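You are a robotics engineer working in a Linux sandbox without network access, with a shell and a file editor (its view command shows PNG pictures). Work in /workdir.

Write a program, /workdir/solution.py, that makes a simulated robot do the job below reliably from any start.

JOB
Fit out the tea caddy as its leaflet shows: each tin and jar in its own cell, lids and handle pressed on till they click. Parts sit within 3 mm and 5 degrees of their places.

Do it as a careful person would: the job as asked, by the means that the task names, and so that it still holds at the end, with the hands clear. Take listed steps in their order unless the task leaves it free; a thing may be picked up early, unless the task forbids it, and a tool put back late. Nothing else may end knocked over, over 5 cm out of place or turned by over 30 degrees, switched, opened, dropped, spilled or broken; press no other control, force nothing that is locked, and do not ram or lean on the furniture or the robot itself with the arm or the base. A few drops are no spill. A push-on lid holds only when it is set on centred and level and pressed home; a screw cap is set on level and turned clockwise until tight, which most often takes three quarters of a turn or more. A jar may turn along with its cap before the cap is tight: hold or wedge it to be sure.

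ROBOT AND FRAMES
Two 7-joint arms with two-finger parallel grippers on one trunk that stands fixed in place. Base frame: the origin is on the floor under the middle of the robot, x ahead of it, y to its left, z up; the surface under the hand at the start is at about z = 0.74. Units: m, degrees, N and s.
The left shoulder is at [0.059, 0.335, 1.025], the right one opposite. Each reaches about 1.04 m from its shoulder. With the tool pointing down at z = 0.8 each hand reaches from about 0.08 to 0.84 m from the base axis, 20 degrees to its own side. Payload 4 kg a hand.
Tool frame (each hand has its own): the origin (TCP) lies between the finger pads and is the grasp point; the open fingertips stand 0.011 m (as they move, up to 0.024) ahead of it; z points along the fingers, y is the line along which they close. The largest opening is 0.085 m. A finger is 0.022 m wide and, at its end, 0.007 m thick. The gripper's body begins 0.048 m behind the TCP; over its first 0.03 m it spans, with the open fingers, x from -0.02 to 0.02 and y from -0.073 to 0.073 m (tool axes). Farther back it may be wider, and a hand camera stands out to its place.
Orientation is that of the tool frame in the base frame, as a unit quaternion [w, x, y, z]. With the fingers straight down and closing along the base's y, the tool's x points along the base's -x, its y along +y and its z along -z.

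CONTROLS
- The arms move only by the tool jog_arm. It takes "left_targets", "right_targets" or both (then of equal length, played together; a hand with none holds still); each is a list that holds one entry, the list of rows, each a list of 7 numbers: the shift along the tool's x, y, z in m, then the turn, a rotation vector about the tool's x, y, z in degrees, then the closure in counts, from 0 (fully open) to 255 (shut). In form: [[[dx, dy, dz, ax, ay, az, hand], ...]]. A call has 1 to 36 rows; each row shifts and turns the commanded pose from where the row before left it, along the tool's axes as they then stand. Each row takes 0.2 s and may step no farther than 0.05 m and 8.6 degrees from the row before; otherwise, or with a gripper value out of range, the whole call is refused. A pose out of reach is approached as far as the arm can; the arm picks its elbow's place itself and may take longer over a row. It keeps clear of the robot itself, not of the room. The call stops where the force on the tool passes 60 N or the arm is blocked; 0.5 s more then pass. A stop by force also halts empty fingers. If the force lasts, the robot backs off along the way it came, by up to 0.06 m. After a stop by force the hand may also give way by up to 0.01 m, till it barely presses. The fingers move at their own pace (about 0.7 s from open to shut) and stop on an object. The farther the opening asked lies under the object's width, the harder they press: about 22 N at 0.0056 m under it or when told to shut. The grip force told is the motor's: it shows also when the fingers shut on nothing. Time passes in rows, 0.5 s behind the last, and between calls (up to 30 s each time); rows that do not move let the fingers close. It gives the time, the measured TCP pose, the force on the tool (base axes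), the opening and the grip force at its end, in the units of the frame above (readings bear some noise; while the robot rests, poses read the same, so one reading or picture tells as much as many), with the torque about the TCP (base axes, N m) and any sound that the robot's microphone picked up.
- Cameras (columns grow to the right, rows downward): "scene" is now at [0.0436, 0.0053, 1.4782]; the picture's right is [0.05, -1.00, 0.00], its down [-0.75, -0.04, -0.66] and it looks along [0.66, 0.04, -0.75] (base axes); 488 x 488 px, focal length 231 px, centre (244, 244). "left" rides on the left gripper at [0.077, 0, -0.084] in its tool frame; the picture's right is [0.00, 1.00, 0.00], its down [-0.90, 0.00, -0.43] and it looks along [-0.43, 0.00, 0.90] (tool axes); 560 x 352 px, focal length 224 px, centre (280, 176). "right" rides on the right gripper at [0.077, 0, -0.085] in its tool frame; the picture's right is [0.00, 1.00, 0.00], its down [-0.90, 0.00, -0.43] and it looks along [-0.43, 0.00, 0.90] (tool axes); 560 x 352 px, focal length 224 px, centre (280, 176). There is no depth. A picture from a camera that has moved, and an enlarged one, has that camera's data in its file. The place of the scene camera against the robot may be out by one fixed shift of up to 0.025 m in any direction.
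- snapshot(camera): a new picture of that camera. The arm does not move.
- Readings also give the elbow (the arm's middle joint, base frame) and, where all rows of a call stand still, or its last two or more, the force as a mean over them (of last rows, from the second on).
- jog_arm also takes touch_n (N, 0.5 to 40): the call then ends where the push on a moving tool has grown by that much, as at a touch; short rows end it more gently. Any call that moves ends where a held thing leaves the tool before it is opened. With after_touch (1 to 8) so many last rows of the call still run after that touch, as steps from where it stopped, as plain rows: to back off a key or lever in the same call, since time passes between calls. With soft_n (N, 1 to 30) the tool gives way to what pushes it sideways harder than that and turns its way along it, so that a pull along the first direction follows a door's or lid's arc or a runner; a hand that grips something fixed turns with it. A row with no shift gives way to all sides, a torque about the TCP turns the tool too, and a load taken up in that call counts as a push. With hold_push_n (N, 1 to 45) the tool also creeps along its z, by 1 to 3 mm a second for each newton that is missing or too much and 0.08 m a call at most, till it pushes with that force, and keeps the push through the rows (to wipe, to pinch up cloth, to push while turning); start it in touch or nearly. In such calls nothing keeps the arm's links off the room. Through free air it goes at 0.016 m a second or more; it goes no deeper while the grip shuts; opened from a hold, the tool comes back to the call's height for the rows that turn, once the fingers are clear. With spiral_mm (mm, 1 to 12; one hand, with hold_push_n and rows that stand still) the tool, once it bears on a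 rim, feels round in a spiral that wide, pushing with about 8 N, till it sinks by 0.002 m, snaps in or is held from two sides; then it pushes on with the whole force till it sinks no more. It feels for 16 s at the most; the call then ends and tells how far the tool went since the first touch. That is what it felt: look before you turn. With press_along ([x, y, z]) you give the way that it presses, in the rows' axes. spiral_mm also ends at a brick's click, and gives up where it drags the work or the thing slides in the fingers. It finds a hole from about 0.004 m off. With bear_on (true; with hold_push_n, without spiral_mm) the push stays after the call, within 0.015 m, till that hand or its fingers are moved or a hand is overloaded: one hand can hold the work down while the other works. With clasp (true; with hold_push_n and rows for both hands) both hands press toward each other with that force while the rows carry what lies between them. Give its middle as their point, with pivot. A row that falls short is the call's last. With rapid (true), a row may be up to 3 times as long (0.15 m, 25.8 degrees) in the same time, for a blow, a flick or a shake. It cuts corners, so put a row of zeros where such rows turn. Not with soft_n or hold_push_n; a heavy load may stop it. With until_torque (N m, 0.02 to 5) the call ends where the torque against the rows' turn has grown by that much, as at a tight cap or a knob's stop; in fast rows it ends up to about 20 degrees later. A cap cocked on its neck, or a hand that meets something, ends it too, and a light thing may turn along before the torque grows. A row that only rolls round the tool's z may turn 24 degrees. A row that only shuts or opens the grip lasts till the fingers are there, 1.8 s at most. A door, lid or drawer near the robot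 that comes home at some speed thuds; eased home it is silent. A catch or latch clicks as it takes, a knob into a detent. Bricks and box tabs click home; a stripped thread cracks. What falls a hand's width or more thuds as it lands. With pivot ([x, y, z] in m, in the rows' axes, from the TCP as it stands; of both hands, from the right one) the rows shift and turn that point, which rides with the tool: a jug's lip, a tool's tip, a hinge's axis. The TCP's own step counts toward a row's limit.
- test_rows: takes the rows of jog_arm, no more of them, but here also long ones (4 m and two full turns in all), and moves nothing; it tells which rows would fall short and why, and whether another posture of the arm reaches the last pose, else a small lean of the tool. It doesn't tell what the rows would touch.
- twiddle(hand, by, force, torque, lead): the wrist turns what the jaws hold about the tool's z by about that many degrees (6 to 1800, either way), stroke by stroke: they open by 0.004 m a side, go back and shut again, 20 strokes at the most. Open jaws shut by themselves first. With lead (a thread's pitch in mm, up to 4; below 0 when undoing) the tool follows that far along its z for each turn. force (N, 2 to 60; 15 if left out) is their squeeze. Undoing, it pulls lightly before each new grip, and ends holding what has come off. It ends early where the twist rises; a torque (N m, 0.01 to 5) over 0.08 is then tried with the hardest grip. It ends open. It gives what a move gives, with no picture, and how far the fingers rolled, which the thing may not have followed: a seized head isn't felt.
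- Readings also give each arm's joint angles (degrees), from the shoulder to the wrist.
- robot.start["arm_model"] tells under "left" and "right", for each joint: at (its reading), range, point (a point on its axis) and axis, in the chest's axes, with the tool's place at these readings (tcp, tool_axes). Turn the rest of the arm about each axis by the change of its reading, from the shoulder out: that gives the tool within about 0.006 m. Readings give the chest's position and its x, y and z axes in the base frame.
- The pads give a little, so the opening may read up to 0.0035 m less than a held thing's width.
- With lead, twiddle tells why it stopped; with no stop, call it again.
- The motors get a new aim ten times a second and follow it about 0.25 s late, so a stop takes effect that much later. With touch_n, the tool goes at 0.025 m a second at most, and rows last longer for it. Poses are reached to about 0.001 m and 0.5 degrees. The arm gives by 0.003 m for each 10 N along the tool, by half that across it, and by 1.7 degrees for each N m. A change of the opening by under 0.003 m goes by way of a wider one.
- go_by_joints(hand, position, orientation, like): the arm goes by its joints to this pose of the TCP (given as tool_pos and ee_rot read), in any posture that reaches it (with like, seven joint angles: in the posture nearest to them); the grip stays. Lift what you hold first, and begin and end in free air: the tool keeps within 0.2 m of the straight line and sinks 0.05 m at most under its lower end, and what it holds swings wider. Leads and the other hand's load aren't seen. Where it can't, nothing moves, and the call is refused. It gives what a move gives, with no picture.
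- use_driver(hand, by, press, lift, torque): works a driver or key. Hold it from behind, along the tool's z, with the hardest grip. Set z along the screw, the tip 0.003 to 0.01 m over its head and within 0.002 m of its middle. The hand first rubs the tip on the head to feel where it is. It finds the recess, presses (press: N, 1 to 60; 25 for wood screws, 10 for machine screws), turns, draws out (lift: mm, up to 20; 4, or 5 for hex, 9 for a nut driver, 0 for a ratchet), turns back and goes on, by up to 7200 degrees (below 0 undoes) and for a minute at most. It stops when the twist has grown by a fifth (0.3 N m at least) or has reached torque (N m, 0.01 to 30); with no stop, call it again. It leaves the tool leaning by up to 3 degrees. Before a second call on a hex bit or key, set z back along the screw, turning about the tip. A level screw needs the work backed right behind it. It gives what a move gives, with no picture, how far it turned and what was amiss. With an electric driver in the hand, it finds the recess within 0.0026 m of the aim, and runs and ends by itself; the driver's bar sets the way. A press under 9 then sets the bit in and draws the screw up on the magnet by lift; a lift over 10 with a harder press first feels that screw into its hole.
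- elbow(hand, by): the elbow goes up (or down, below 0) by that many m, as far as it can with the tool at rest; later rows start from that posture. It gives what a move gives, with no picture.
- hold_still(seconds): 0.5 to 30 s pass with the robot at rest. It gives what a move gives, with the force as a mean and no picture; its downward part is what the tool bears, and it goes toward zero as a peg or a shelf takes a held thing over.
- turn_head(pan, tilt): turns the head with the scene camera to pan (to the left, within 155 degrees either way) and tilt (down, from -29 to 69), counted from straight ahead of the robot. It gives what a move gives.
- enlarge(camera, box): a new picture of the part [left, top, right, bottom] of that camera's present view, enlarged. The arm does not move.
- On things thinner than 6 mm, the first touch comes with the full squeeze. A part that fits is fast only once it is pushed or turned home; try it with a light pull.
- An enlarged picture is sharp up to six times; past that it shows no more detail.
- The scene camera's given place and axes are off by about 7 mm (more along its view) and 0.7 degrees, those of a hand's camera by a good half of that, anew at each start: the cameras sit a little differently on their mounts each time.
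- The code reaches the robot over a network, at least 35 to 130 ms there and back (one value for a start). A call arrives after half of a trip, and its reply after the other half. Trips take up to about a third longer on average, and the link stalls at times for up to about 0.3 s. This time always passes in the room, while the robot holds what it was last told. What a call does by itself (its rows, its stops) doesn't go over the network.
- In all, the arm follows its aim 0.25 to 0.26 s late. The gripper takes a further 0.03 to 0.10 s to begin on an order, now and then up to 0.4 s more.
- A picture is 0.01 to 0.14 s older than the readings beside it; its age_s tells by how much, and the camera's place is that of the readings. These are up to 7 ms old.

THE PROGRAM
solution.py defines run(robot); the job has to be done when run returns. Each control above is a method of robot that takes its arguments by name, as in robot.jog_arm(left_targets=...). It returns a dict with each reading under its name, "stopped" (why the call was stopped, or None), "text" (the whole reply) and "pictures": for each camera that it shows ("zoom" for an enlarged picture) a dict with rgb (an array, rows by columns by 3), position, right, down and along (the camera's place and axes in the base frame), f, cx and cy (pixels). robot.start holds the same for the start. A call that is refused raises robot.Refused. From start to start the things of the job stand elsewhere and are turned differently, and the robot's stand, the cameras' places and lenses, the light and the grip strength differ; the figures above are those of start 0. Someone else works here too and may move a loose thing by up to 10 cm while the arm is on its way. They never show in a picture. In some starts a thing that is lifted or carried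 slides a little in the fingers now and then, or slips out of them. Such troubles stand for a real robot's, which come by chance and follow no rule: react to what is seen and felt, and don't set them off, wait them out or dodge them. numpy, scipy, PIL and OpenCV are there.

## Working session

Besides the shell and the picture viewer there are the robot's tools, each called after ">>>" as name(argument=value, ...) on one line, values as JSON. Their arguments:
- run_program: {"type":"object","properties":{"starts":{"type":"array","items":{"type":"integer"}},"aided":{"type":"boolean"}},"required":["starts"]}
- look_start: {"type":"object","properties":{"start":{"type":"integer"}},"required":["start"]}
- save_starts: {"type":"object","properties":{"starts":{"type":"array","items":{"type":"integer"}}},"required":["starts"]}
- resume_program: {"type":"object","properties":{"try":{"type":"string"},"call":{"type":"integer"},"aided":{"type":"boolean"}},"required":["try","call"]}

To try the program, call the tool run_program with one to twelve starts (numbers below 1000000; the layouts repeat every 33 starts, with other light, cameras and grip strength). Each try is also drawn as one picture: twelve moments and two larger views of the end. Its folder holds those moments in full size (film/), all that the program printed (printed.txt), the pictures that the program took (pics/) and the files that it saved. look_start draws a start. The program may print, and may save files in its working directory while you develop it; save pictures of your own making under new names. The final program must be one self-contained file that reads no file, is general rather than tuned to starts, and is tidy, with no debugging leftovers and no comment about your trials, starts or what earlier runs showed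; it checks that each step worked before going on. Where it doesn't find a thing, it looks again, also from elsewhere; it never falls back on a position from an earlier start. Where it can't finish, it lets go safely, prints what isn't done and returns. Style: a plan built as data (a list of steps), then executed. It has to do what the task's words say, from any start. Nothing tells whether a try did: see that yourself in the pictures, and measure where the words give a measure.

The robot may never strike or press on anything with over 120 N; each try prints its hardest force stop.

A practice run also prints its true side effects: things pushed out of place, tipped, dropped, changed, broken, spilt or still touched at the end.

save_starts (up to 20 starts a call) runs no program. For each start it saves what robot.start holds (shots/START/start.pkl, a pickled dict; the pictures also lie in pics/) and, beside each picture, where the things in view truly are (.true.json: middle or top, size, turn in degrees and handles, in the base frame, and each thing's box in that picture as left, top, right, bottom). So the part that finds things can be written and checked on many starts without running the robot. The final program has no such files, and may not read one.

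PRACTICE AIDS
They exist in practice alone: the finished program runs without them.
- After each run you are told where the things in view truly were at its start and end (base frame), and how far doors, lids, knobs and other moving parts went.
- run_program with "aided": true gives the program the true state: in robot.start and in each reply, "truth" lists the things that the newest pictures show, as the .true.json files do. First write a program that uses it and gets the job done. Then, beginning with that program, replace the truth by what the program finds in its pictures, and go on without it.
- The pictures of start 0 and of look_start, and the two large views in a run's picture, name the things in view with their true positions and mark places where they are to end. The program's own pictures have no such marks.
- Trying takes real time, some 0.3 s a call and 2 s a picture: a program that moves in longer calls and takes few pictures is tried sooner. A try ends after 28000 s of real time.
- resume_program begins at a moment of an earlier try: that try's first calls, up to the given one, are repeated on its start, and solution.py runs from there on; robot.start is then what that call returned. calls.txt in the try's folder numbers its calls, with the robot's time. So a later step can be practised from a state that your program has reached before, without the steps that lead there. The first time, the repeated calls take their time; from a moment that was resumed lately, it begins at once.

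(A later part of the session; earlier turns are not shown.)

```bash
cd /workdir; cat src/30_vision.py
```

```text
# ---------------------------------------------------------------- seeing
# Things are found by sweeping their outline over a picture and measured by fitting their edges to it.

DIRECTIONS = 8          # edge directions told apart in a sweep
WEAK_EDGE = 0.035       # relative change of colour per pixel that just counts as an edge
FINE = (0.003, 0.002, 0.001, 0.0007)                # how far edges are looked for, round by round
COARSE = (0.006, 0.004) + FINE
STANDING = (0.01, 0.01, 1e-5, 1e-3, 1e-3, 3)        # doubts about a thing that stands on a known level
UNSURE = (0.01, 0.01, 0.005, 1, 1, 3)
KNOWN, FREE = (1e-5,) * 6, (0.01, 0.01, 0.01, 10, 10, 10)


def shot_frame(shot):
    axes = np.stack([shot["right"], shot["down"], shot["along"]], 1)
    return pose(shot["position"], Rotation.from_matrix(axes).as_matrix())


class Camera:
    """A camera on its carrier. Its true frame is the given one @ correction; `doubt` bounds that."""

    def __init__(self, name, shot, carrier, doubt):
        self.name, self.doubt, self.correction, self.white = name, doubt, pose(), np.full(3, 160.0)
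        self.mount, self.focal = inv(carrier) @ shot_frame(shot), shot["f"]
        self.size = np.array(np.shape(shot["rgb"])[1::-1])

    def box_round(self, points, margin):
        """The part of the view that holds the points, given in the carrier's frame; None for all of it."""
        local = apply(inv(self.mount @ self.correction), points).reshape(-1, 3)
        scale = self.focal / np.maximum(local[:, 2:], 0.02)
        low, high = (np.clip(pick((local[:, :2] + side * margin) * scale, 0) + self.size / 2, 0, self.size)
                     for pick, side in ((np.min, -1), (np.max, 1)))
        half = self.size / 2 * max(*(high - low) / self.size, 1 / 6)
        centre = np.clip((low + high) / 2, half, self.size - half)
        return np.rint([*centre - half, *centre + half]).astype(int).tolist() if half[0] < 0.45 * self.size[0] else None


class Picture:
    def __init__(self, shot, camera, arms):
        self.rgb = np.asarray(shot["rgb"], np.float32)
        self.given, self.camera = shot_frame(shot), camera
        self.arms = arms.only(arms.distances([shot["position"]])[:, 0] > 0.015)
        self.focal, self.centre = shot["f"], np.array([shot["cx"], shot["cy"]]) - 0.5
        self.size = np.array(self.rgb.shape[1::-1])
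        self.smooth = cv2.GaussianBlur(self.rgb, (0, 0), 0.7)
        self.maps = {}

    @property
    def frame(self):
        return self.given @ self.camera.correction

    @property
    def eye(self):
        return self.frame[:3, 3]

    def project(self, points):
        local = apply(inv(self.frame), points)
        return local[..., :2] / np.maximum(local[..., 2:], 1e-3) * self.focal + self.centre

    def pixels_per_m(self, points):
        return self.focal / np.maximum(apply(inv(self.frame), points)[..., 2], 0.02)

    def inside(self, pixels, border=3):
        return np.all((pixels >= border) & (pixels < self.size - 1 - border), -1)

    def shows(self, points, others=Solids(), own=Solids()):
        """Which of the points, which lie on `own`, are in sight and clear of the outline of all else."""
        seen = self.inside(self.project(points))
        for solids, grow in ((own, -0.0002), (self.arms + others, 0.0015)):
            seen[seen] = ~solids.hide(self.eye, points[seen], grow)
        return seen

    def colours(self, pixels):
        at = np.float32(pixels).reshape(len(pixels), -1, 2)
        found = cv2.remap(self.smooth, at, None, cv2.INTER_LINEAR, borderMode=cv2.BORDER_REPLICATE)
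        return found.reshape(*pixels.shape[:-1], 3)

    def edge_maps(self, slack):
        """For each direction, from 0 to 1, how clear an edge lies within `slack` pixels."""
        if slack not in self.maps:
            level = cv2.GaussianBlur(self.rgb.mean(2), (0, 0), 2) + 30
            across, down = (cv2.Sobel(self.smooth, cv2.CV_32F, *order, scale=0.25) for order in ((1, 0), (0, 1)))
            xx, yy, xy = ((a * b).mean(2) for a, b in ((across, across), (down, down), (across, down)))
            clear = np.clip(np.sqrt(xx + yy) / level / WEAK_EDGE - 0.5, 0, 2) / 2
            normal = np.arctan2(2 * xy, xx - yy) / 2
            disc = cv2.getStructuringElement(cv2.MORPH_ELLIPSE, (2 * slack + 1,) * 2)
            maps = [clear * np.cos(normal - k * np.pi / DIRECTIONS) ** 12 for k in range(DIRECTIONS)]
            self.maps[slack] = np.stack([cv2.GaussianBlur(cv2.dilate(np.float32(m), disc), (0, 0), 0.3 + slack / 2)
                                         for m in maps])
        return self.maps[slack]

    def nearest_edges(self, pixels, normals, reach):
        """How far along its normal each pixel lies from the likeliest edge within reach, or nan."""
        steps = np.arange(-np.ceil(reach) - 2, np.ceil(reach) + 2.1, 0.5)
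        line = pixels[:, None] + steps[:, None] * normals[:, None]
        beside = normals[:, None, ::-1] * [1.2, -1.2]
        profile = sum(self.colours(line + k * beside) for k in (-1, 0, 1)) / 3
        change = norm(profile[:, 4:] - profile[:, :-4], axis=2) / np.sqrt(3)
        clear = (change / ((profile[:, 4:] + profile[:, :-4]).mean(2) / 2 + 30))[:, 1:-1]
        before, here, after, steps = change[:, :-2], change[:, 1:-1], change[:, 2:], steps[3:-3]
        peaks = (here >= before) & (here > after) & (clear > WEAK_EDGE)
        worth = peaks * np.sqrt(np.minimum(clear, 0.3)) * np.exp(-1.5 * (steps / reach) ** 2)
        best = np.arange(len(pixels)), worth.argmax(1)
        fraction = (after - before)[best] / np.maximum(2 * here - before - after, 1e-6)[best] / 4
        return np.where(worth[best] > 0, steps[best[1]] + fraction, np.nan)


def matched_edges(thing, picture, reach, others):
    """The thing's edge points in sight, their normals in the picture and the pixels they are seen at."""
    frame = thing.frame
    points, tangents = thing.kind.edges(apply(inv(frame), picture.eye))
    seen = picture.shows(apply(frame, points), others, thing.solids)
    points, tangents = points[seen], tangents[seen]
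    if not len(points):
        return points, np.zeros((0, 2)), np.zeros((0, 2)), np.zeros(0)
    pixels = picture.project(apply(frame, points))
    normals = unit(picture.project(apply(frame, points + 1e-4 * tangents)) - pixels)[:, ::-1] * [1, -1]
    scale = np.median(picture.pixels_per_m(apply(frame, points)))
    offsets = picture.nearest_edges(pixels, normals, max(1.5, reach * scale))
    return points, normals, pixels + offsets[:, None] * normals, offsets


def support(thing, pictures, others=Solids()):
    """The share of the thing's edge points in sight that lie on an edge in the pictures."""
    hits = []
    for picture in pictures:
        offsets = matched_edges(thing, picture, 0.001, others)[3]
        hits.extend(np.abs(offsets) < 0.7 + 0.0003 * picture.pixels_per_m(thing.middle))
    return np.sum(hits) / max(len(hits), 40)


def fit(things, pictures, doubt, reaches=FINE, others=Solids(), axes=np.eye(3), cameras=(), guides=None):
    """Moves the things, and corrects the cameras, till the edges match.

    `doubt` tells how far a thing may be off along (m) and about (degrees) the given axes.
    `guides` tells for the first round where each picture, taken by itself, shows the thing.
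    """
    owners = list(things) + list(cameras)
    doubts = np.array([doubt] * len(things) + [camera.doubt for camera in cameras], float)
    doubts[:, 3:] = np.radians(doubts[:, 3:])
    stiffness, total = 1 / doubts.ravel() ** 2, np.zeros(doubts.size)
    for reach in reaches:
        pairings = []
        for (index, thing), picture in itertools.product(enumerate(things), pictures):
            rest = others + join(other.solids for other in things if other is not thing)
            if not guides or picture in guides:
                subject = (guides[picture], picture, 0.001) if guides else (thing, picture, reach)
                points, normals, pixels, offsets = matched_edges(*subject, rest)
                found = np.isfinite(offsets)
                pairings.append((index, picture, points[found], normals[found], pixels[found]))
        guides = None
        for _ in range(4):
            matrix, vector = np.diag(stiffness), -stiffness * total
            for index, picture, points, normals, pixels in pairings:
                thing, view = things[index], picture.frame
                points = apply(thing.frame, points)
                local = apply(inv(view), points)
                scale = picture.focal / local[:, 2]
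                miss = ((pixels - picture.project(points)) * normals).sum(1)
                slope = np.column_stack([normals, -(normals * local[:, :2]).sum(1) / local[:, 2]]) * scale[:, None]
                push = slope @ view[:3, :3].T
                rows = np.zeros((len(points), len(owners), 6))
                rows[:, index] = np.hstack([push @ axes, np.cross(points - thing.middle, push) @ axes])
                for number, camera in enumerate(cameras, len(things)):
                    if camera is picture.camera:
                        rows[:, number] = -np.hstack([slope, np.cross(local, slope)])
                rows = rows.reshape(len(points), doubts.size)
                noise = 0.6 + 0.0002 * scale
                weight = 1 / noise ** 2 / (1 + (miss / np.maximum(0.4, reach * scale / 3)) ** 2) ** 2
                matrix += rows.T @ (rows * weight[:, None])
                vector += rows.T @ (weight * miss)
            change = np.linalg.solve(matrix, vector)
            total += change
            for owner, step in zip(owners, change.reshape(-1, 6)):
                if isinstance(owner, Camera):
                    owner.correction = owner.correction @ pose(step[:3], turn(*np.degrees(step[3:])))
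                else:
                    about = pose(owner.middle, axes)
                    owner.frame = about @ pose(step[:3], turn(*np.degrees(step[3:]))) @ inv(about) @ owner.frame


def sweep(sights, shifts, spacing):
    """How well edges, given as (picture, points, directions), match at each of the shifts, from 0 to 1."""
    total, count = np.zeros((2, len(shifts)))
    for picture, points, tangents in sights:
        back = inv(picture.frame)
        inside = picture.inside(picture.project(points.mean(0) + shifts), -60)
        if not inside.any():
            continue
        scale = np.median(picture.pixels_per_m(points.mean(0) + shifts[inside]))
        maps = picture.edge_maps(int(np.clip(round(0.4 * spacing * scale), 0, 8)))
        moves = np.float32(shifts[inside] @ back[:3, :3].T).T[:, None]
        place, along = (np.float32(local).T[:, :, None] for local in (apply(back, points), tangents @ back[:3, :3].T))
        depth = np.maximum(moves[2] + place[2], 1e-3)
        x, y = (moves[0] + place[0]) / depth, (moves[1] + place[1]) / depth
        normal = np.arctan2(along[0] - x * along[2], y * along[2] - along[1])
        column, row = (np.rint(v * picture.focal + c).astype(int) for v, c in zip((x, y), picture.centre.tolist()))
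        seen = (column >= 0) & (column < picture.size[0]) & (row >= 0) & (row < picture.size[1])
        direction = np.rint(normal * (DIRECTIONS / np.pi)).astype(int) % DIRECTIONS
        total[inside] += (maps[direction, row * seen, column * seen] * seen).sum(0)
        count[inside] += seen.sum(0)
    return total / np.maximum(count, 0.8 * max((len(points) for _, points, _ in sights), default=1))


def sights_of(thing, pictures, others=None):
    """The thing's edges in each picture. Without `others`, only the thing itself hides any."""
    sights = []
    for picture in pictures:
        eye = apply(inv(thing.frame), picture.eye)
        points, tangents = thing.kind.edges(eye)
        seen = np.flatnonzero(~thing.kind.solids.hide(eye, points, -0.0002))
        if others is not None:
            seen = seen[picture.shows(apply(thing.frame, points[seen]), others)]
        seen = seen[::len(seen) // 120 + 1]
        if len(seen) > 5:
            sights.append((picture, apply(thing.frame, points[seen]), tangents[seen] @ thing.frame[:3, :3].T))
    return sights


def grid(low, high, spacing):
    steps = [np.arange(a, b + 1e-9, spacing) for a, b in zip(low, high)]
    return np.stack(np.meshgrid(*steps, indexing="ij"), -1).reshape(-1, len(steps))


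def matches(kind, pictures, low, high, floor, yaws, spacing, stance=pose()):
    """The frames, between two corners and in that stance on the floor, where the kind's edges match; the best first."""
    block = grid((-15.5, -15.5, 0), (15.5, 15.5, 0), 1) * spacing
    first, last = np.add(low[:2], 15 * spacing), np.add(high[:2], 16 * spacing)
    places, scores = [], []
    for centre in grid((*first, floor), (*last, floor), 32 * spacing):
        near = [picture for picture in pictures if picture.inside(picture.project(centre + block[::11])).any()]
        places.append(centre + block)
        scores.append([sweep(sights_of(Thing("", kind, upright(centre, yaw) @ stance), near), block, spacing) for yaw in yaws])
    places, scores = np.vstack(places), np.hstack(scores)
    yaw_at, score = np.asarray(yaws)[scores.argmax(0)], scores.max(0)
    places, yaw_at, score = (values[score > 0.25] for values in (places, yaw_at, score))
    while score.any():
        best = score.argmax()
        yield upright(places[best], yaw_at[best]) @ stance
        score[norm(places - places[best], axis=1) < 0.015] = 0


def nudge(thing, pictures, moves, spacing, others=Solids()):
    """Gives the thing that one of the moves, each a shift after a turn about its middle, that matches best."""
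    shifts, turns = moves
    start, middle, best = thing.frame, thing.middle, -1.0
    sights = sights_of(thing, pictures, others)
    for rotation in turns:
        turned = [(picture, (points - middle) @ rotation.T + middle, tangents @ rotation.T) for picture, points, tangents in sights]
        score = sweep(turned, shifts, spacing) - 0.5 * norm(shifts, axis=1) - 0.001 * norm(turn_vector(rotation))
        if score.max() > best:
            best = score.max()
            thing.frame = pose(middle + shifts[score.argmax()], rotation) @ pose(-middle) @ start


def slides(reach, spacing, yaws=(0,)):
    """Moves on the level, for a nudge."""
    return grid((-reach, -reach, 0), (reach, reach, 0), spacing), [turn(z=yaw) for yaw in yaws]


def fit_freely(thing, pictures, others):
    """Fits a thing that may lie on or lean against something, from coarse to fine."""
    for spacing, angle in ((0.005, 9), (0.005, 9), (0.003, 5), (0.002, 3)):
        turns = [turn(*vector) for vector in grid((-angle,) * 3, (angle,) * 3, angle)]
        nudge(thing, pictures, (grid((-3,) * 3, (3,) * 3, 1) * spacing, turns), spacing, others)
    fit([thing], pictures, FREE, COARSE, others)


def calibrate(camera, thing, pictures, doubt):
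    """Corrects the camera so that all its pictures agree on the thing. Gives their support."""
    guides = {}
    for picture in pictures:
        ray, supports = unit(thing.middle - picture.eye) * camera.doubt[2], {}
        for depth in (0, -0.7, 0.7, -1.4, 1.4):
            guess = replace(thing, frame=shifted(thing.frame, ray * depth))
            nudge(guess, [picture], slides(0.045, 0.005, range(-6, 7, 2)), 0.005)
            fit([guess], [picture], UNSURE, COARSE)
            supports[guess] = support(guess, [picture])
            if not 0 < supports[guess] < 0.9:
                break
        if max(supports.values()) > max(0.7, support(thing, [picture]) - 0.1):
            guides[picture] = max(supports, key=supports.get)
    fit([thing], pictures, doubt, (0.1,) + FINE, cameras=[camera], guides=guides)
    return support(thing, pictures)


def side_colours(thing, pictures, others):
    """The colours, as shares of white, on those sides of a round thing that face the cameras."""
    found = [np.zeros((0, 3))]
    for picture in pictures:
        eye = apply(inv(thing.frame), picture.eye)
        spokes = np.array([turn(z=bearing(eye) + angle)[:, 0] for angle in range(-50, 51, 10)])
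        points = apply(thing.frame, np.vstack([UP * z + spokes * radius for z, radius in thing.kind.bands]))
        points = points[picture.shows(points, others, thing.solids)]
        if len(points) and unit(eye)[2] < 0.9:
            found.append(picture.colours(picture.project(points)) / picture.camera.white)
    return np.vstack(found)


def colour_miss(seen, colour):
    """How far the bulk of the colours seen is from that one. Brightness counts less than hue."""
    if len(seen) < 8:
        return 0.1
    brighter = np.log((norm(seen, axis=1) + 0.02) / (norm(colour) + 0.02))
    return np.percentile(np.hypot(norm(unit(seen + 0.02) - unit(np.add(colour, 0.02)), axis=1), 0.12 * brighter), 35)
```

```bash
cd /workdir; cat src/40_robot.py
```

```text
# ---------------------------------------------------------------- the robot

UPPER_ARM, FOREARM, WRIST = 0.4208, 0.3144, 0.3095
FULL_OPENING = 0.085
ROWS_PER_CALL = 36


class Trouble(Exception):
    """A step did not go as planned and has to be tried afresh."""


def finger_tip(opening):
    """How far the fingertips stand ahead of the TCP."""
    return np.sqrt(0.057 ** 2 - (opening / 2 - 0.0055) ** 2) - 0.0324


@lru_cache(maxsize=None)
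def gripper(opening):
    """The hand with its camera and wrist, in the tool frame."""
    half, tip = opening / 2, finger_tip(opening)

    def link(start, end, half_width, radius):
        along = np.subtract(end, start)
        solid = Solids.box((-half_width, -radius, -radius / 2), (half_width, radius, norm(along) + radius / 2))
        return solid.moved(pose((0, *start), turn(x=-np.degrees(np.arctan2(*along)))))

    knuckle = (0.057 + 0.13 * half, -0.055 - 0.63 * half)
    finger = (Solids.box((-0.011, half, tip), (0.011, half + 0.007, tip - 0.0375))
              + Solids.box((-0.0075, half + 0.007, tip - 0.004), (0.0075, half + 0.014, tip - 0.04))
              + Solids.box((-0.0135, half + 0.004, tip - 0.037), (0.0135, half + 0.03, tip - 0.053))
              + link((half + 0.026, tip - 0.046), knuckle, 0.016, 0.007)
              + link(knuckle, (0.031, -0.085), 0.012, 0.007)
              + link((half + 0.007, tip - 0.04), (0.013, -0.077), 0.0195, 0.005))
    return (finger + finger.moved(upright((0, 0, 0), 180))
            + Solids.box((-0.02, -0.022, -0.048), (0.02, 0.022, -0.078))
            + Solids.box((-0.03, -0.042, -0.074), (0.03, 0.042, -0.098))
            + Solids.box((-0.058, -0.019, -0.078), (-0.03, 0.019, -0.116))
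            + Solids.box((0.061, -0.013, -0.087), (0.097, 0.013, -0.11))
            + Solids.box((0.035, -0.045, -0.134), (0.082, 0.045, -0.163))
            + Solids.rod((0, 0, -0.09), (0, 0, -0.15), 0.038)
            + Solids.rod((0, 0, -0.15), (0, 0, -WRIST - 0.045), 0.046))


class Arm:
    def __init__(self, rig, side):
        self.rig, self.side = rig, side
        self.sign = 1 if side == "left" else -1
        self.shoulder = np.add(rig.readings["chest position"], rig.readings["arm_model"][side]["point"][1])
        self.aim, self.closure = self.pose, 0
        self.camera = Camera(side, rig.readings["pictures"][side], self.pose, (0.005,) * 3 + (0.5,) * 3)
        self.held, self.hold, self.way_out = None, None, []
        self.rest = pose((0.36, 0.48 * self.sign, 1.07), tool_axes(60 * self.sign))

    def read(self, name):
        return self.rig.readings[f"{self.side}_{name}"]

    @property
    def other(self):
        return self.rig.left if self is self.rig.right else self.rig.right

    @property
    def pose(self):
        return pose(self.read("tool_pos"), Rotation.from_quat(np.roll(self.read("ee_rot"), -1)).as_matrix())

    @property
    def solids(self):
        wrist, elbow = apply(self.pose, -WRIST * UP), self.read("elbow")
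        return (gripper(round(float(self.read("grip_width")), 3)).moved(self.pose)
                + Solids.rod(self.shoulder, elbow, 0.055) + Solids.rod(elbow, wrist, 0.055))

    @property
    def empty(self):
        return self.read("grip_width") < 0.6 * self.hold.width

    def hand(self):
        """The gripper as it stands, with its load, in the tool frame."""
        fingers = gripper(round(float(self.read("grip_width")), 3))
        return fingers + self.held.kind.solids.moved(self.hold.frame) if self.held else fingers

    def joints(self, frame):
        """The joint angles for a pose with the elbow straight up, signed as for the right arm."""
        wrist = apply(frame, -WRIST * UP) - self.shoulder
        span = np.clip(norm(wrist), UPPER_ARM - FOREARM + 1e-6, UPPER_ARM + FOREARM - 1e-6)
        rise = np.degrees(np.arcsin(unit(wrist)[2]))
        at_shoulder, at_wrist = (np.degrees(np.arccos((span ** 2 + a ** 2 - b ** 2) / (2 * span * a)))
                                 for a, b in ((UPPER_ARM, FOREARM), (FOREARM, UPPER_ARM)))
        forearm = turn(z=bearing(wrist)) @ turn(y=90 - rise + at_wrist)
        hand = forearm.T @ frame[:3, :3]
        roll, bend = -bearing(hand[:, 2]), np.degrees(np.arccos(np.clip(hand[2, 2], -1, 1)))
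        return np.array([bearing(wrist), 90 - rise - at_shoulder, 0, at_shoulder + at_wrist, roll, bend, bearing(hand[2])])

    def reaches(self, frame):
        azimuth, _, _, elbow, roll, bend, twist = self.joints(frame)
        return (22 < elbow < 130 and abs(roll) < 95 and 20 < bend < 108 and abs(twist) < 145
                and -70 < azimuth * self.sign < 40)

    def strain(self, frame):
        """A cost that grows toward the limits of reach."""
        _, _, _, elbow, roll, bend, twist = self.joints(frame)
        return (twist / 135) ** 4 + (roll / 90) ** 4 + ((bend - 64) / 42) ** 8 + ((elbow - 76) / 52) ** 8

    def drawn_in(self, frame, pull=0.0):
        """The pose drawn toward the shoulder by that much, or by the nearest length that leaves it in reach."""
        inward = unit((self.shoulder - frame[:3, 3]) * [1, 1, 0])
        frames = [shifted(frame, inward * (pull + more / 100)) for more in sorted(range(-20, 31), key=abs)]
        return next(filter(self.reaches, frames), frames[0])

    def eye(self, frame):
        return apply(frame, self.camera.mount[:3, 3])

    def viewpoint(self, target, twist, pitch, distance):
        """A pose from which the camera looks at the target."""
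        axes = tool_axes(bearing(target - self.shoulder) + twist, pitch)
        return self.drawn_in(pose(target - axes @ apply(self.camera.mount, UP * distance), axes))

    def way_to(self, goal, step, start=None):
        """Poses on the straight way from the present aim to the goal, turning the way the wrist allows."""
        start = self.aim if start is None else start
        (heading, tilt), (end_heading, end_tilt) = heading_and_swing(start), heading_and_swing(goal)
        sweep = wrap(end_heading - heading)
        here, there = self.joints(start), self.joints(goal)
        twist = -self.sign * self.read("joint angles")[6]
        winding = (there[0] + there[6]) - (here[0] + twist + wrap(here[6] - twist))
        sweep += 360 * np.round((winding - sweep) / 360)
        count = max(norm(goal[:3, 3] - start[:3, 3]) / step, (abs(sweep) + norm(end_tilt - tilt)) / 8)
        return [pose(start[:3, 3] + share * (goal - start)[:3, 3],
                     turn(*(tilt + share * (end_tilt - tilt))) @ tool_axes(heading + share * sweep))
                for share in np.linspace(0, 1, int(count) + 2)]

    def targets(self, way):
        steps = (inv(a) @ b for a, b in zip(way, way[1:]))
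        rows = [[*step[:3, 3].tolist(), *turn_vector(step).tolist(), self.closure] for step in steps]
        return {f"{self.side}_targets": [rows]}

    def follow(self, way, **options):
        """Goes along the poses. Tells whether a touch ended the way, and keeps track of the commanded pose."""
        for first in range(0, len(way) - 1, ROWS_PER_CALL):
            part = way[first:first + ROWS_PER_CALL + 1]
            reply = self.rig.call("jog_arm", **self.targets(part), **options)
            stop, self.aim = reply["stopped"] or "", self.pose
            if self.held and self.empty:
                raise Trouble(f"the {self.held.name} slipped out of the hand")
            if any("out of reach" in key for key in reply):
                raise Trouble(f"the {self.side} arm fell short")
            if "touch_n" in options and "row's line" in stop:
                start, along = part[0][:3, 3], unit((part[-1] - part[0])[:3, 3])
                self.aim = pose(start + along * ((self.pose[:3, 3] - start) @ along), part[-1][:3, :3])
                return True
            if stop:
                raise Trouble(f"the {self.side} arm was stopped: {stop}")
            if "hold_push_n" not in options:
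                self.aim = part[-1]
        return False

    def move(self, goal, step=0.04):
        """A move through free air. What is left of the way shows how far the tracked aim is off."""
        self.follow(self.way_to(goal, step))
        self.aim = pose(goal[:3, 3] + 0.4 * (self.pose - goal)[:3, 3],
                        turn(*0.4 * turn_vector(self.pose @ inv(goal))) @ goal[:3, :3])

    def leave(self):
        """Goes what is left of the way out, which is noted wherever the hand goes in among things."""
        while self.way_out:
            self.move(self.way_out[0], 0.008)
            self.way_out.pop(0)

    def feel(self, goal, force, step=0.004):
        return self.follow(self.way_to(goal, step), touch_n=force)

    def lower(self, height, force):
        return self.feel(shifted(self.aim, UP * (height - self.aim[2, 3])), force, 0.002)

    def cross(self, goal):
        """A move of any length, by the joints where rows would run into a joint's limit."""
        way = self.way_to(goal, 0.045)
        rows = self.targets(way[:-1:len(way) // ROWS_PER_CALL + 1] + [goal])
        if len(way) > 5 and any("fall short" in key for key in self.rig.call("test_rows", **rows)):
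            like = self.joints(goal) * np.where(np.arange(7) % 2, 1, -self.sign)
            self.rig.call("go_by_joints", hand=self.side, position=goal[:3, 3].tolist(), like=like.tolist(),
                          orientation=np.roll(Rotation.from_matrix(goal[:3, :3]).as_quat(), 1).tolist())
            self.aim = self.pose
        if not np.allclose(goal, self.aim, atol=0.002):
            self.move(goal, 0.045)

    def rummage(self, radius):
        """Bears down lightly and circles outward, so that the held thing drops into its opening."""
        spiral = [turn(z=51 * k) @ (radius * (0.3 + 0.7 * k / 23), 0, 0) for k in range(24)]
        way = [self.aim] + [shifted(self.aim, shift) for shift in spiral] + [self.aim]
        self.follow(way, hold_push_n=2, press_along=(-self.aim[2, :3]).tolist())

    def grip(self, opening):
        self.closure = int(np.interp(opening, [0, 0.0185, 0.049, 0.0686, FULL_OPENING], [255, 200, 110, 50, 0]))
        self.follow([self.aim, self.aim])


class Rig:
    """The robot with its latest readings."""

    def __init__(self, robot):
        self.robot, self.readings, self.sounds = robot, dict(robot.start), []
        self.arms = self.left, self.right = Arm(self, "left"), Arm(self, "right")
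        self.head = Camera("scene", self.readings["pictures"]["scene"], pose(), (0.02,) * 3 + (0.8,) * 3)

    def call(self, control, **arguments):
        try:
            reply = getattr(self.robot, control)(**arguments)
        except self.robot.Refused as refusal:
            raise Trouble(f"{control} was refused: {refusal}")
        self.readings.update(reply)
        if reply.get("heard"):
            self.sounds.append(str(reply["heard"]))
        for arm in self.arms:
            if arm.held:
                arm.held.frame = arm.pose @ arm.hold.frame
        return reply

    def turn_head(self, pan, tilt):
        self.call("turn_head", pan=pan, tilt=tilt)
        self.head.mount = shot_frame(self.call("snapshot", camera="scene")["pictures"]["scene"])

    def clicks(self):
        return sum(sound.count("snap") + sound.count("click") for sound in self.sounds)

    def look(self, arm, points, margin=0.01):
        """A picture by that arm's camera, or by the head's, enlarged to the points."""
        camera, carrier = (arm.camera, arm.pose) if arm else (self.head, pose())
        box = camera.box_round(apply(inv(carrier), points), margin)
        reply = self.call("enlarge", camera=camera.name, box=box) if box else self.call("snapshot", camera=camera.name)
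        return Picture(*reply["pictures"].values(), camera, join(arm.solids for arm in self.arms))
```

```bash
cd /workdir; cat src/50_world.py
```

```text
# ---------------------------------------------------------------- the world

CADDY_VIEWS = [(-110, -10, 0.31, 0.05), (-40, 15, 0.36, -0.1), (35, 0, 0.24, 0.08), (115, -10, 0.33, -0.06)]
SEARCH_SPOTS = [(0.5, 0.3), (0.8, 0.33), (0.72, 0.05), (0.52, 0.05)]
SEARCH_VIEWS = [[(-60, 10, 0.33), (-20, 35, 0.33), (20, 30, 0.33), (60, 10, 0.33)],
                [(70, 0, 0.28), (40, 25, 0.28), (-40, 25, 0.28), (-70, 0, 0.28)]]
HEAD_TURNS = [(10, 44), (-4, 54), (3, 49)]
CLOSE_VIEWS = [(-75, -10, 0.27), (0, 30, 0.27), (75, -10, 0.27)]
TABLE_LOW, TABLE_HIGH = np.array([0.25, -0.62]), np.array([1.0, 0.62])


def best_fitting(name, kind, frames, pictures, count):
    """Of the first frames, the one where that kind fits the pictures best, or None where none fits."""
    guesses = [Thing(name, kind, frame) for frame in itertools.islice(frames, count)]
    for guess in guesses:
        nudge(guess, pictures, slides(0.009, 0.003, (-2, 0, 2)), 0.003)
        fit([guess], pictures, STANDING)
    supports = [support(guess, pictures) for guess in guesses]
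    return guesses[np.argmax(supports)] if max(supports, default=0) > 0.45 else None


def ratings_of(thing, pictures, others):
    """For each name that a thing of its kind may have, how well its shape and colour in the pictures suit it."""
    shape = support(thing, pictures, others)
    if thing.flat:
        return {thing.name: shape}
    seen = side_colours(thing, pictures, others)
    return {name: shape + 0.06 - 1.3 * colour_miss(seen, colour)
            for name, (kind, colour) in COLOURS.items() if kind.bands == thing.kind.bands}


def tray_colours(frame, pictures, others=Solids()):
    points = apply(frame, grid((-0.1, -0.12, TRAY_FLOOR), (0.1, 0.12, TRAY_FLOOR), 0.01))
    return np.vstack([picture.colours(picture.project(points))[picture.shows(points, others)] for picture in pictures])


def pale(colours):
    return colours[:, 2] > 0.66 * colours[:, 0]


class World:
    """Where everything is, as far as the robot has seen it."""

    def __init__(self, rig):
        self.rig, self.surveyed, self.head_turns = rig, False, itertools.cycle(HEAD_TURNS)
        self.caddy, self.rack, self.leaflet, self.trays, self.fence = None, None, None, [], Solids()
        self.loose, self.seated, self.lost = [], [], []

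    def solids(self, *but):
        things = [self.caddy, self.rack, self.leaflet, *self.trays, *self.loose, *self.seated, *(arm.held for arm in self.rig.arms)]
        return join([self.fence] + [thing.solids for thing in things if thing and thing not in but])

    def ground(self):
        table = Solids.box((0.15, -1, TABLE - 0.1), (1.3, 1, TABLE)).only([0])
        return join([table, CADDY_BOTTOM.moved(self.caddy.frame)] + [TRAY_BOTTOM.moved(tray.frame) for tray in self.trays])

    def floor(self, point):
        ground = self.ground()
        under = ground.distances([(*point[:2], TABLE + 0.001)])[:, 0] < 0
        return ground.bounds()[1][under, 2].max(initial=TABLE)

    def in_rack(self, thing):
        return thing in self.loose and any(kind is thing.kind and np.allclose(self.rack.frame @ place, thing.frame, atol=1e-4)
                                           for _, kind, place in RACK_PLACES)

    def shift(self, thing, frame):
        """Moves a thing together with those that go with it."""
        group = [thing]
        if thing is self.caddy:
            group += self.seated
        elif thing is self.rack or self.in_rack(thing):
            tray = min(self.trays, key=lambda tray: norm(tray.middle - self.rack.middle))
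            group = [self.rack, tray, *filter(self.in_rack, self.loose)]
        change = frame @ inv(thing.frame)
        for part in group:
            part.frame = change @ part.frame

    def lose(self, thing):
        self.loose.remove(thing)
        self.lost.append(thing)

    # ---- going about

    def travel(self, arm, goal):
        """Takes the hand and its load up, across over everything, and down to the goal."""
        arm.leave()
        room, hand = self.solids(arm.held) + arm.other.solids, arm.hand()
        gap = min(hand.moved(end).gap(room, 0.025) for end in (arm.aim, goal))
        margin = gap - 0.2 * abs(gap) - 0.0003
        lowest = TABLE + TIN.height + 0.02 - min(hand.moved(pose(rotation=end[:3, :3])).wire[:, 2].min() for end in (arm.aim, goal))
        if norm((goal - arm.aim)[:2, 3]) < 0.06:
            lowest = TABLE
        for rise, pull in itertools.product((0, 0.03, 0.06, 0.1, 0.15, 0.2), (0, 0.08)):
            level = max(lowest, min(arm.aim[2, 3], goal[2, 3]) + rise, max(arm.aim[2, 3], goal[2, 3]) - 0.15 * (rise == 0))
            up, over = (arm.drawn_in(shifted(end, UP * max(0, level - end[2, 3])), pull) for end in (arm.aim, goal))
            way = arm.way_to(up, 0.03) + arm.way_to(over, 0.03, up) + list(spread(over, goal, 0.03))
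            if all(hand.moved(frame).gap(room, margin) >= margin for frame in way):
                for stop in (up, over, goal):
                    arm.cross(stop)
                return
        raise Trouble(f"no free way for the {arm.side} hand")

    def park(self, *arms):
        for arm in arms or self.rig.arms:
            if norm(arm.aim[:3, 3] - arm.rest[:3, 3]) > 0.02:
                self.travel(arm, arm.rest)

    def overview(self):
        """The table in six enlarged pictures by the head's camera."""
        self.park()
        return [self.rig.look(None, [*grid((x - 0.17, y - 0.2, TABLE), (x + 0.17, y + 0.2, TABLE), 0.1), (x + 0.17, y, z)], 0.02)
                for x, z in ((0.44, 0.85), (0.78, 1.02)) for y in (-0.36, 0.04, 0.44)]

    def view(self, arm, target, twist, pitch, distance, points, margin):
        """A picture of the target by that hand, as a list that is empty where the view is not to be had."""
        frame = arm.viewpoint(target, twist, pitch, distance)
        if not arm.reaches(frame) or arm.hand().moved(frame).gap(self.solids(arm.held), 0.03) < 0.03:
            return []
        self.travel(arm, frame)
        return [self.rig.look(arm, points, margin)]

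    def view_caddy(self, arm, choice):
        """A picture of the caddy across one of its corners, the easiest for that hand first."""
        target = self.caddy.middle + UP * 0.04
        straight, now = bearing(target - arm.shoulder), heading_and_swing(arm.aim)[0]
        twists = wrap(bearing(self.caddy.frame[:, 0]) + np.arange(45, 360, 90) - straight)
        twists = sorted(twists[np.abs(twists) < 125], key=lambda twist: abs(twist - wrap(now - straight)))
        return self.view(arm, target, twists[choice], -5, 0.32, [*self.caddy.solids.wire, target + UP * 0.1], 0.02)

    def view_across(self, arm):
        """A picture that shows the thing in that hand from its side, by the head or by the other hand."""
        thing, other = arm.held, arm.other
        screens = self.solids(thing) + arm.solids

        def worth(eye):
            facing = abs(unit(eye - thing.middle) @ arm.pose[:3, 1])
            return facing * np.mean(~screens.hide(eye, thing.solids.wire))

        if worth(self.rig.head.mount[:3, 3]) > 0.27:
            other = None
        elif norm(other.eye(other.aim) - thing.middle) > 0.42 or worth(other.eye(other.aim)) < 0.27:
            frames = [other.viewpoint(thing.middle, twist, pitch, 0.33) for twist in range(-120, 121, 30) for pitch in (-30, -15)]
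            frames = [frame for frame in frames if other.reaches(frame) and other.hand().moved(frame).gap(screens, 0.05) >= 0.05]
            if not frames:
                return []
            self.travel(other, max(frames, key=lambda frame: worth(other.eye(frame)) - 0.1 * other.strain(frame)))
        if norm(thing.middle - self.caddy.middle) > 0.2:
            return [self.rig.look(other, thing.solids.wire, 0.02)]
        return [self.aligned(self.rig.look(other, (thing.solids + self.caddy.solids).wire, 0.02))]

    def aligned(self, picture):
        """The picture, with its camera's place made to agree with where the caddy is known to be."""
        known = self.caddy.frame
        if self.measure(self.caddy, [picture]):
            picture.given = known @ inv(self.caddy.frame) @ picture.given
            self.shift(self.caddy, known)
        return picture

    # ---- the first survey

    def survey(self):
        """Corrects the cameras on the caddy, and finds everything."""
        if self.caddy:
            self.rig.turn_head(*next(self.head_turns))
        self.loose, scene = [], self.overview()
        self.find_caddy(scene)
        self.find_fixtures(scene)
        seen = {arm: self.calibrate_hand(arm) for arm in (self.rig.right, self.rig.left)}
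        if calibrate(self.rig.head, self.caddy, scene, KNOWN) < 0.7:
            raise Trouble("the head's camera does not show the caddy where the hand's does")
        self.find_fixtures(scene)
        self.find_front(scene + seen[self.rig.left] + seen[self.rig.right])
        for pictures in (scene, *seen.values()):
            self.balance_white(pictures)
        self.lost = [Thing(name, kind, None) for name, (kind, _) in COLOURS.items() for _ in range(4 if kind is LID else 1)]
        self.surveyed = True
        self.search(scene)

    def find_caddy(self, scene):
        """Looks for the caddy with the head's camera, then with each hand's, and corrects the head's camera on it."""
        middle = np.array([0.52, 0.07, TABLE])
        for arm in (None, *self.rig.arms):
            pictures = self.view(arm, middle, 0, 10, 0.42, [middle], 1) if arm else scene
            self.park()
            for frame in itertools.islice(matches(CADDY, pictures, (0.3, -0.3), (0.8, 0.45), TABLE, range(0, 180, 4), 0.008), 3):
                self.caddy, self.rig.head.correction = Thing("caddy", CADDY, frame), pose()
                if calibrate(self.rig.head, self.caddy, scene, STANDING) > 0.7:
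                    return
        raise Trouble("the caddy is not in sight")

    def calibrate_hand(self, arm):
        pictures, middle = [], self.caddy.middle
        for twist, pitch, distance, aside in CADDY_VIEWS:
            target = middle + turn(z=bearing(middle - arm.shoulder) + twist) @ (0, aside, 0)
            pictures += self.view(arm, target, twist, pitch, distance, self.caddy.solids.wire, 0.04)
        self.park(arm)
        if len(pictures) < 3 or calibrate(arm.camera, self.caddy, pictures, STANDING) < 0.6:
            raise Trouble(f"the {arm.side} hand's pictures do not agree on the caddy")
        return pictures

    def find_fixtures(self, scene):
        """The leaflet, the trays, and the rack in which the handle and the dividers stand."""
        frames = matches(LEAFLET, scene, (0.75, -0.3), (1.05, 0.5), TABLE, (-2, 0, 2), 0.005)
        self.leaflet = leaflet = best_fitting("leaflet", LEAFLET, frames, scene, 6)
        frames = matches(TRAY, scene, (0.35, -0.5), (0.85, 0.7), TABLE, range(-6, 7, 3), 0.008)
        frames = [frame for frame in itertools.islice(frames, 80) if pale(tray_colours(frame, scene)).mean() > 0.5]
        self.trays = [best_fitting("tray", TRAY, (frame for frame in frames if side * (frame[1, 3] - leaflet.middle[1]) > 0), scene, 3)
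                      for side in (-1, 1) if leaflet]
        if not leaflet or not all(self.trays):
            raise Trouble("the leaflet or a tray is not in sight")
        frames = [next(matches(HANDLE, scene, tray.middle - 0.125, tray.middle + 0.125, TABLE + TRAY_FLOOR, (87, 90, 93), 0.004),
                       tray.frame) for tray in self.trays]
        handle = best_fitting("handle", HANDLE, frames, scene, 2)
        if not handle:
            raise Trouble("the handle is not in sight")
        self.rack = Thing("rack", RACK, handle.frame)
        self.loose = [Thing(name, kind, handle.frame @ place) for name, kind, place in RACK_PLACES]
        far, left = leaflet.frame[0, 3] + 0.06, max(tray.middle[1] for tray in self.trays) + TRAY_HALF[1] + 0.1
        fence = Solids.box((far, -1, TABLE), (far + 0.1, 1, 1.6)) + Solids.box((0, left, TABLE), (far, left + 0.1, 1.6))
        self.fence = fence.only([0, 1])

    def find_front(self, pictures):
        """Turns the caddy's frame so that the side with the brass plate is its front."""
        plate = grid((-0.04, -0.0653, 0.014), (0.04, -0.0653, 0.03), 0.004)
        beside = plate * (0.5, 1, 1) + np.sign(plate + 1e-4) * (0.065, 0, 0)
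        frames, shines = [self.caddy.frame @ upright((0, 0, 0), yaw) for yaw in (0, 180)], []
        for frame in frames:
            shine, weight = 0.03 * 0.33, 0.03
            for picture in pictures:
                facing = unit(picture.eye - apply(frame, plate.mean(0))) @ -frame[:3, 1]
                patches = [points[picture.shows(points, own=self.caddy.solids)] for points in (apply(frame, plate), apply(frame, beside))]
                if facing > 0.12 and min(map(len, patches)) > len(plate) / 2:
                    on, off = (np.median(picture.colours(picture.project(points))[:, 1]) + 5 for points in patches)
                    shine, weight = shine + facing ** 2 * np.log(on / off), weight + facing ** 2
            shines.append(shine / weight)
        if abs(shines[0] - shines[1]) < 0.12:
            raise Trouble("the caddy's front could not be told from its back")
        self.caddy.frame = frames[np.argmax(shines)]

    def balance_white(self, pictures):
        seen = np.vstack([tray_colours(tray.frame, pictures, self.solids()) for tray in self.trays])
        pictures[0].camera.white = np.median(seen[pale(seen)], 0) if pale(seen).sum() > 30 else self.rig.head.white

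    # ---- finding

    def search(self, scene=None):
        """Finds what is lost: with the head's camera, then with the hands' from other sides."""
        if not scene:
            scene = self.overview()
            self.review(scene)
        for _ in range(2):
            self.detect(scene, 0.64)
        self.detect_fallen(scene, 0.2)
        for views, arm in itertools.product(SEARCH_VIEWS, (self.rig.right, self.rig.left)):
            if self.lost:
                self.park()
                spots = [np.array([x, y * arm.sign, TABLE + 0.03]) for x, y in SEARCH_SPOTS]
                pictures = [picture for spot, view in zip(spots, views) for picture in self.view(arm, spot, *view, [spot], 1)]
                self.detect(pictures, 0.56)
                self.detect_fallen(pictures, 0.35)

    def review(self, scene):
        """Follows the caddy and the rack to where they are now, and checks on all loose things."""
        if not self.measure(self.caddy, scene) and not self.follow(self.caddy, CADDY, scene):
            raise Trouble("the caddy is not in sight")
        self.check(self.loose, scene)
        if any(thing.kind is HANDLE for thing in self.lost):
            self.follow(self.rack, HANDLE, scene)

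    def follow(self, thing, kind, scene):
        """Moves the thing to where, some way off, the pictures show that kind. Tells whether they do."""
        place, yaws = thing.frame[:3, 3], bearing(thing.frame[:, 0]) + np.arange(-60, 61, 3)
        found = best_fitting("", kind, matches(kind, scene, place - 0.13, place + 0.13, place[2], yaws, 0.005), scene, 4)
        if found:
            self.shift(thing, found.frame)
        return bool(found)

    def detect(self, pictures, sure):
        """Looks in the pictures for the things that are lost, the tall ones first as they hide others."""
        for kinds in ((HANDLE,), (LONG_DIVIDER, SHORT_DIVIDER), (TIN, LIDDED_TIN, JAR), (LID,)):
            guesses = [guess for kind in kinds if any(thing.kind is kind for thing in self.lost)
                       for guess in itertools.islice(self.guesses(kind, pictures), 36)]
            ratings = {guess: self.rate(guess, pictures) for guess in guesses}
            while True:
                pairs = [(ratings[guess][thing.name], guess, thing) for guess in guesses for thing in self.lost
                         if thing.kind is guess.kind and self.suits(thing.name, ratings[guess])]
                rating, best, thing = max(pairs, key=lambda pair: pair[0], default=(0, None, None))
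                if rating < sure:
                    break
                thing.frame = best.frame
                self.lost.remove(thing)
                self.loose.append(thing)
                ratings.update({guess: self.rate(guess, pictures) for guess in guesses if norm(guess.middle - best.middle) < 0.16})

    def suits(self, name, ratings):
        """Whether that name is rated clearly over those of the other lost things, and not under any."""
        lost = [thing.name for thing in self.lost]
        return name in ratings and all(ratings[name] > rating + (0.04 if other in lost else -0.03)
                                       for other, rating in ratings.items() if other != name)

    def guesses(self, kind, pictures):
        """Free places in sight where a thing of that kind may stand."""
        others = self.solids()
        if not kind.bands:
            yield from (Thing(name, kind, self.rack.frame @ place) for name, its_kind, place in RACK_PLACES if its_kind is kind)
            return
        for frame in itertools.islice(matches(kind, pictures, TABLE_LOW, TABLE_HIGH, TABLE + 0.002, [0], 0.004), 200):
            guess = Thing("", kind, upright((*frame[:2, 3], self.floor(frame[:3, 3]))))
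            if guess.solids.gap(others, 0.001) > -0.01 and sights_of(guess, pictures, others):
                nudge(guess, pictures, slides(0.01, 0.002), 0.002, others)
                yield guess

    def rate(self, guess, pictures):
        """Fits a thing on its level to the pictures. Tells for each name how well shape and colour suit it."""
        others = self.solids()
        if guess.solids.gap(others, 0.001) < -0.006 and not guess.flat:
            return {}
        if guess.flat and any(norm(thing.middle - guess.middle) < 0.01 for thing in self.loose + self.seated):
            return {}
        fitted = replace(guess) if guess.flat else guess
        fit([fitted], pictures, STANDING, FINE[:3], others)
        return ratings_of(fitted, pictures, others)

    def detect_fallen(self, pictures, reach):
        """Looks for each lost thing, lying or standing on anything, around where it was last."""
        for thing in [thing for thing in self.lost if thing.frame is not None]:
            guesses = self.fallen_guesses(thing, pictures, reach)
            apart = [guess for k, guess in enumerate(guesses) if all(norm(guess.middle - other.middle) > 0.05 for other in guesses[:k])]
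            if found := next(filter(None, map(self.examine, apart[:3])), None):
                thing.frame = found.frame
                self.lost.remove(thing)
                self.loose.append(thing)

    def fallen_guesses(self, thing, pictures, reach):
        """Where and how the thing may lie, within reach of where it was; the likeliest first."""
        kind, others, ratings = thing.kind, self.solids(), {}
        low, high = np.maximum(thing.middle[:2] - reach, TABLE_LOW), np.minimum(thing.middle[:2] + reach, TABLE_HIGH)
        step = np.degrees(0.007 / norm(np.ptp(kind.solids.wire, axis=0) / 2))
        for rotation in FALLEN[kind] + [turn()] * (not thing.flat):
            yaws = [0] if abs(rotation[2, 2]) > 0.9 and not thing.flat else np.arange(0, 360, step)
            frames = matches(kind, pictures, low, high, TABLE + 0.01, yaws, 0.005, kind.resting(rotation))
            for frame in itertools.islice(frames, int(100 * reach) + 3):
                guess = self.bedded(replace(thing, frame=frame), pictures[0].eye)
                nudge(guess, pictures, slides(0.012, 0.003, (-step, -step / 2, 0, step / 2, step)), 0.003, others)
                fit([guess], pictures, STANDING, FINE[:3], others)
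                ratings[guess] = ratings_of(guess, pictures, others)[thing.name]
        return sorted((guess for guess in ratings if ratings[guess] > 0.35), key=ratings.get, reverse=True)

    def bedded(self, thing, eye):
        """The thing, moved along the line of sight to the lowest place where it lies free."""
        room, toward = self.solids() + self.ground(), (eye - thing.middle) / (eye - thing.middle)[2]
        for rise in np.arange(-0.01, 0.1, 0.0025):
            raised = replace(thing, frame=shifted(thing.frame, toward * rise))
            if raised.solids.gap(room, 0.001) > -0.0015:
                return raised
        return thing

    def examine(self, guess):
        """Looks closely, from several sides, where a thing may have fallen. Gives it as it lies there, or None."""
        arm = min(self.rig.arms, key=lambda arm: norm(guess.middle - arm.shoulder))
        self.park(arm.other)
        pictures = [picture for view in CLOSE_VIEWS for picture in self.view(arm, guess.middle, *view, guess.solids.wire, 0.05)]
        return self.lying(guess, pictures) if pictures else None

    def lying(self, guess, pictures):
        """The thing as it best fits the pictures near the guess, at rest on something, or None."""
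        others, ground, ratings = self.solids(), self.ground(), {}
        starts = [guess] + [start for picture in pictures for start in self.fallen_guesses(guess, [picture], 0.05)[:2]]
        for start, yaw in itertools.product(starts, (0, 180)):
            if yaw and lean(start.frame) % 170 < 10:
                continue
            level = replace(start, frame=upright(start.middle, yaw) @ pose(-start.middle) @ start.frame)
            tilted = replace(level)
            nudge(level, pictures, slides(0.012, 0.003, range(-8, 9, 2)), 0.003, others)
            fit([level], pictures, STANDING, others=others)
            fit_freely(tilted, pictures, others)
            for found, bonus in ((level, 0.04), (tilted, 0)):
                if abs(found.solids.gap(others + ground, 0.005)) < 0.004:
                    ratings[found] = ratings_of(found, pictures, others)[guess.name] + bonus
        return max(ratings, key=ratings.get) if max(ratings.values(), default=0) > 0.55 else None

    # ---- measuring

    def measure(self, thing, pictures, doubt=STANDING, moves=None, axes=np.eye(3)):
        """Corrects the thing's place by the pictures. Tells whether it is near there, or None where they leave that open."""
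        others, stayed, moved = self.solids(thing), replace(thing), replace(thing)
        if sum(len(points) for _, points, _ in sights_of(thing, pictures, others)) < 40:
            return None
        nudge(moved, pictures, moves or slides(0.012, 0.002, range(-4, 5, 2) if thing.flat else [0]), 0.002, others)
        fit([moved], pictures, doubt, others=others, axes=axes)
        fit([stayed], pictures, np.multiply(doubt, 0.2), others=others, axes=axes)
        supports = [support(guess, pictures, others) for guess in (stayed, moved)]
        if max(supports) < 0.45:
            return False if max(supports) < 0.33 else None
        self.shift(thing, (moved if supports[1] > supports[0] + 0.04 else stayed).frame)
        return True

    def measure_hold(self, arm, pictures):
        """Corrects how the held thing sits between the pads, along which it may have slid."""
        found = self.measure_in_plane(arm.held, pictures, arm.pose[:3, :3])
        arm.hold = replace(arm.hold, frame=inv(arm.pose) @ arm.held.frame)
        return found

    def measure_in_plane(self, thing, pictures, axes):
        """Measures a thing that is free only in the x-z plane of the axes."""
        moves = grid((-0.024, 0, -0.028), (0.024, 0, 0.028), 0.002) @ axes.T, [turn(*axes[:, 1] * a) for a in range(-24, 25, 2)]
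        return self.measure(thing, pictures, (0.005, 0.002, 0.005, 5 if thing.kind is HANDLE else 1, 5, 1), moves, axes)

    def check(self, things, pictures):
        """Measures loose things. Those that are not where they were count as lost. Tells whether all are there."""
        missing = len(self.lost)
        for thing in sorted(things, key=lambda thing: norm(thing.middle - pictures[0].eye)):
            if self.measure(thing, pictures) is False:
                self.lose(thing)
        return len(self.lost) == missing
```

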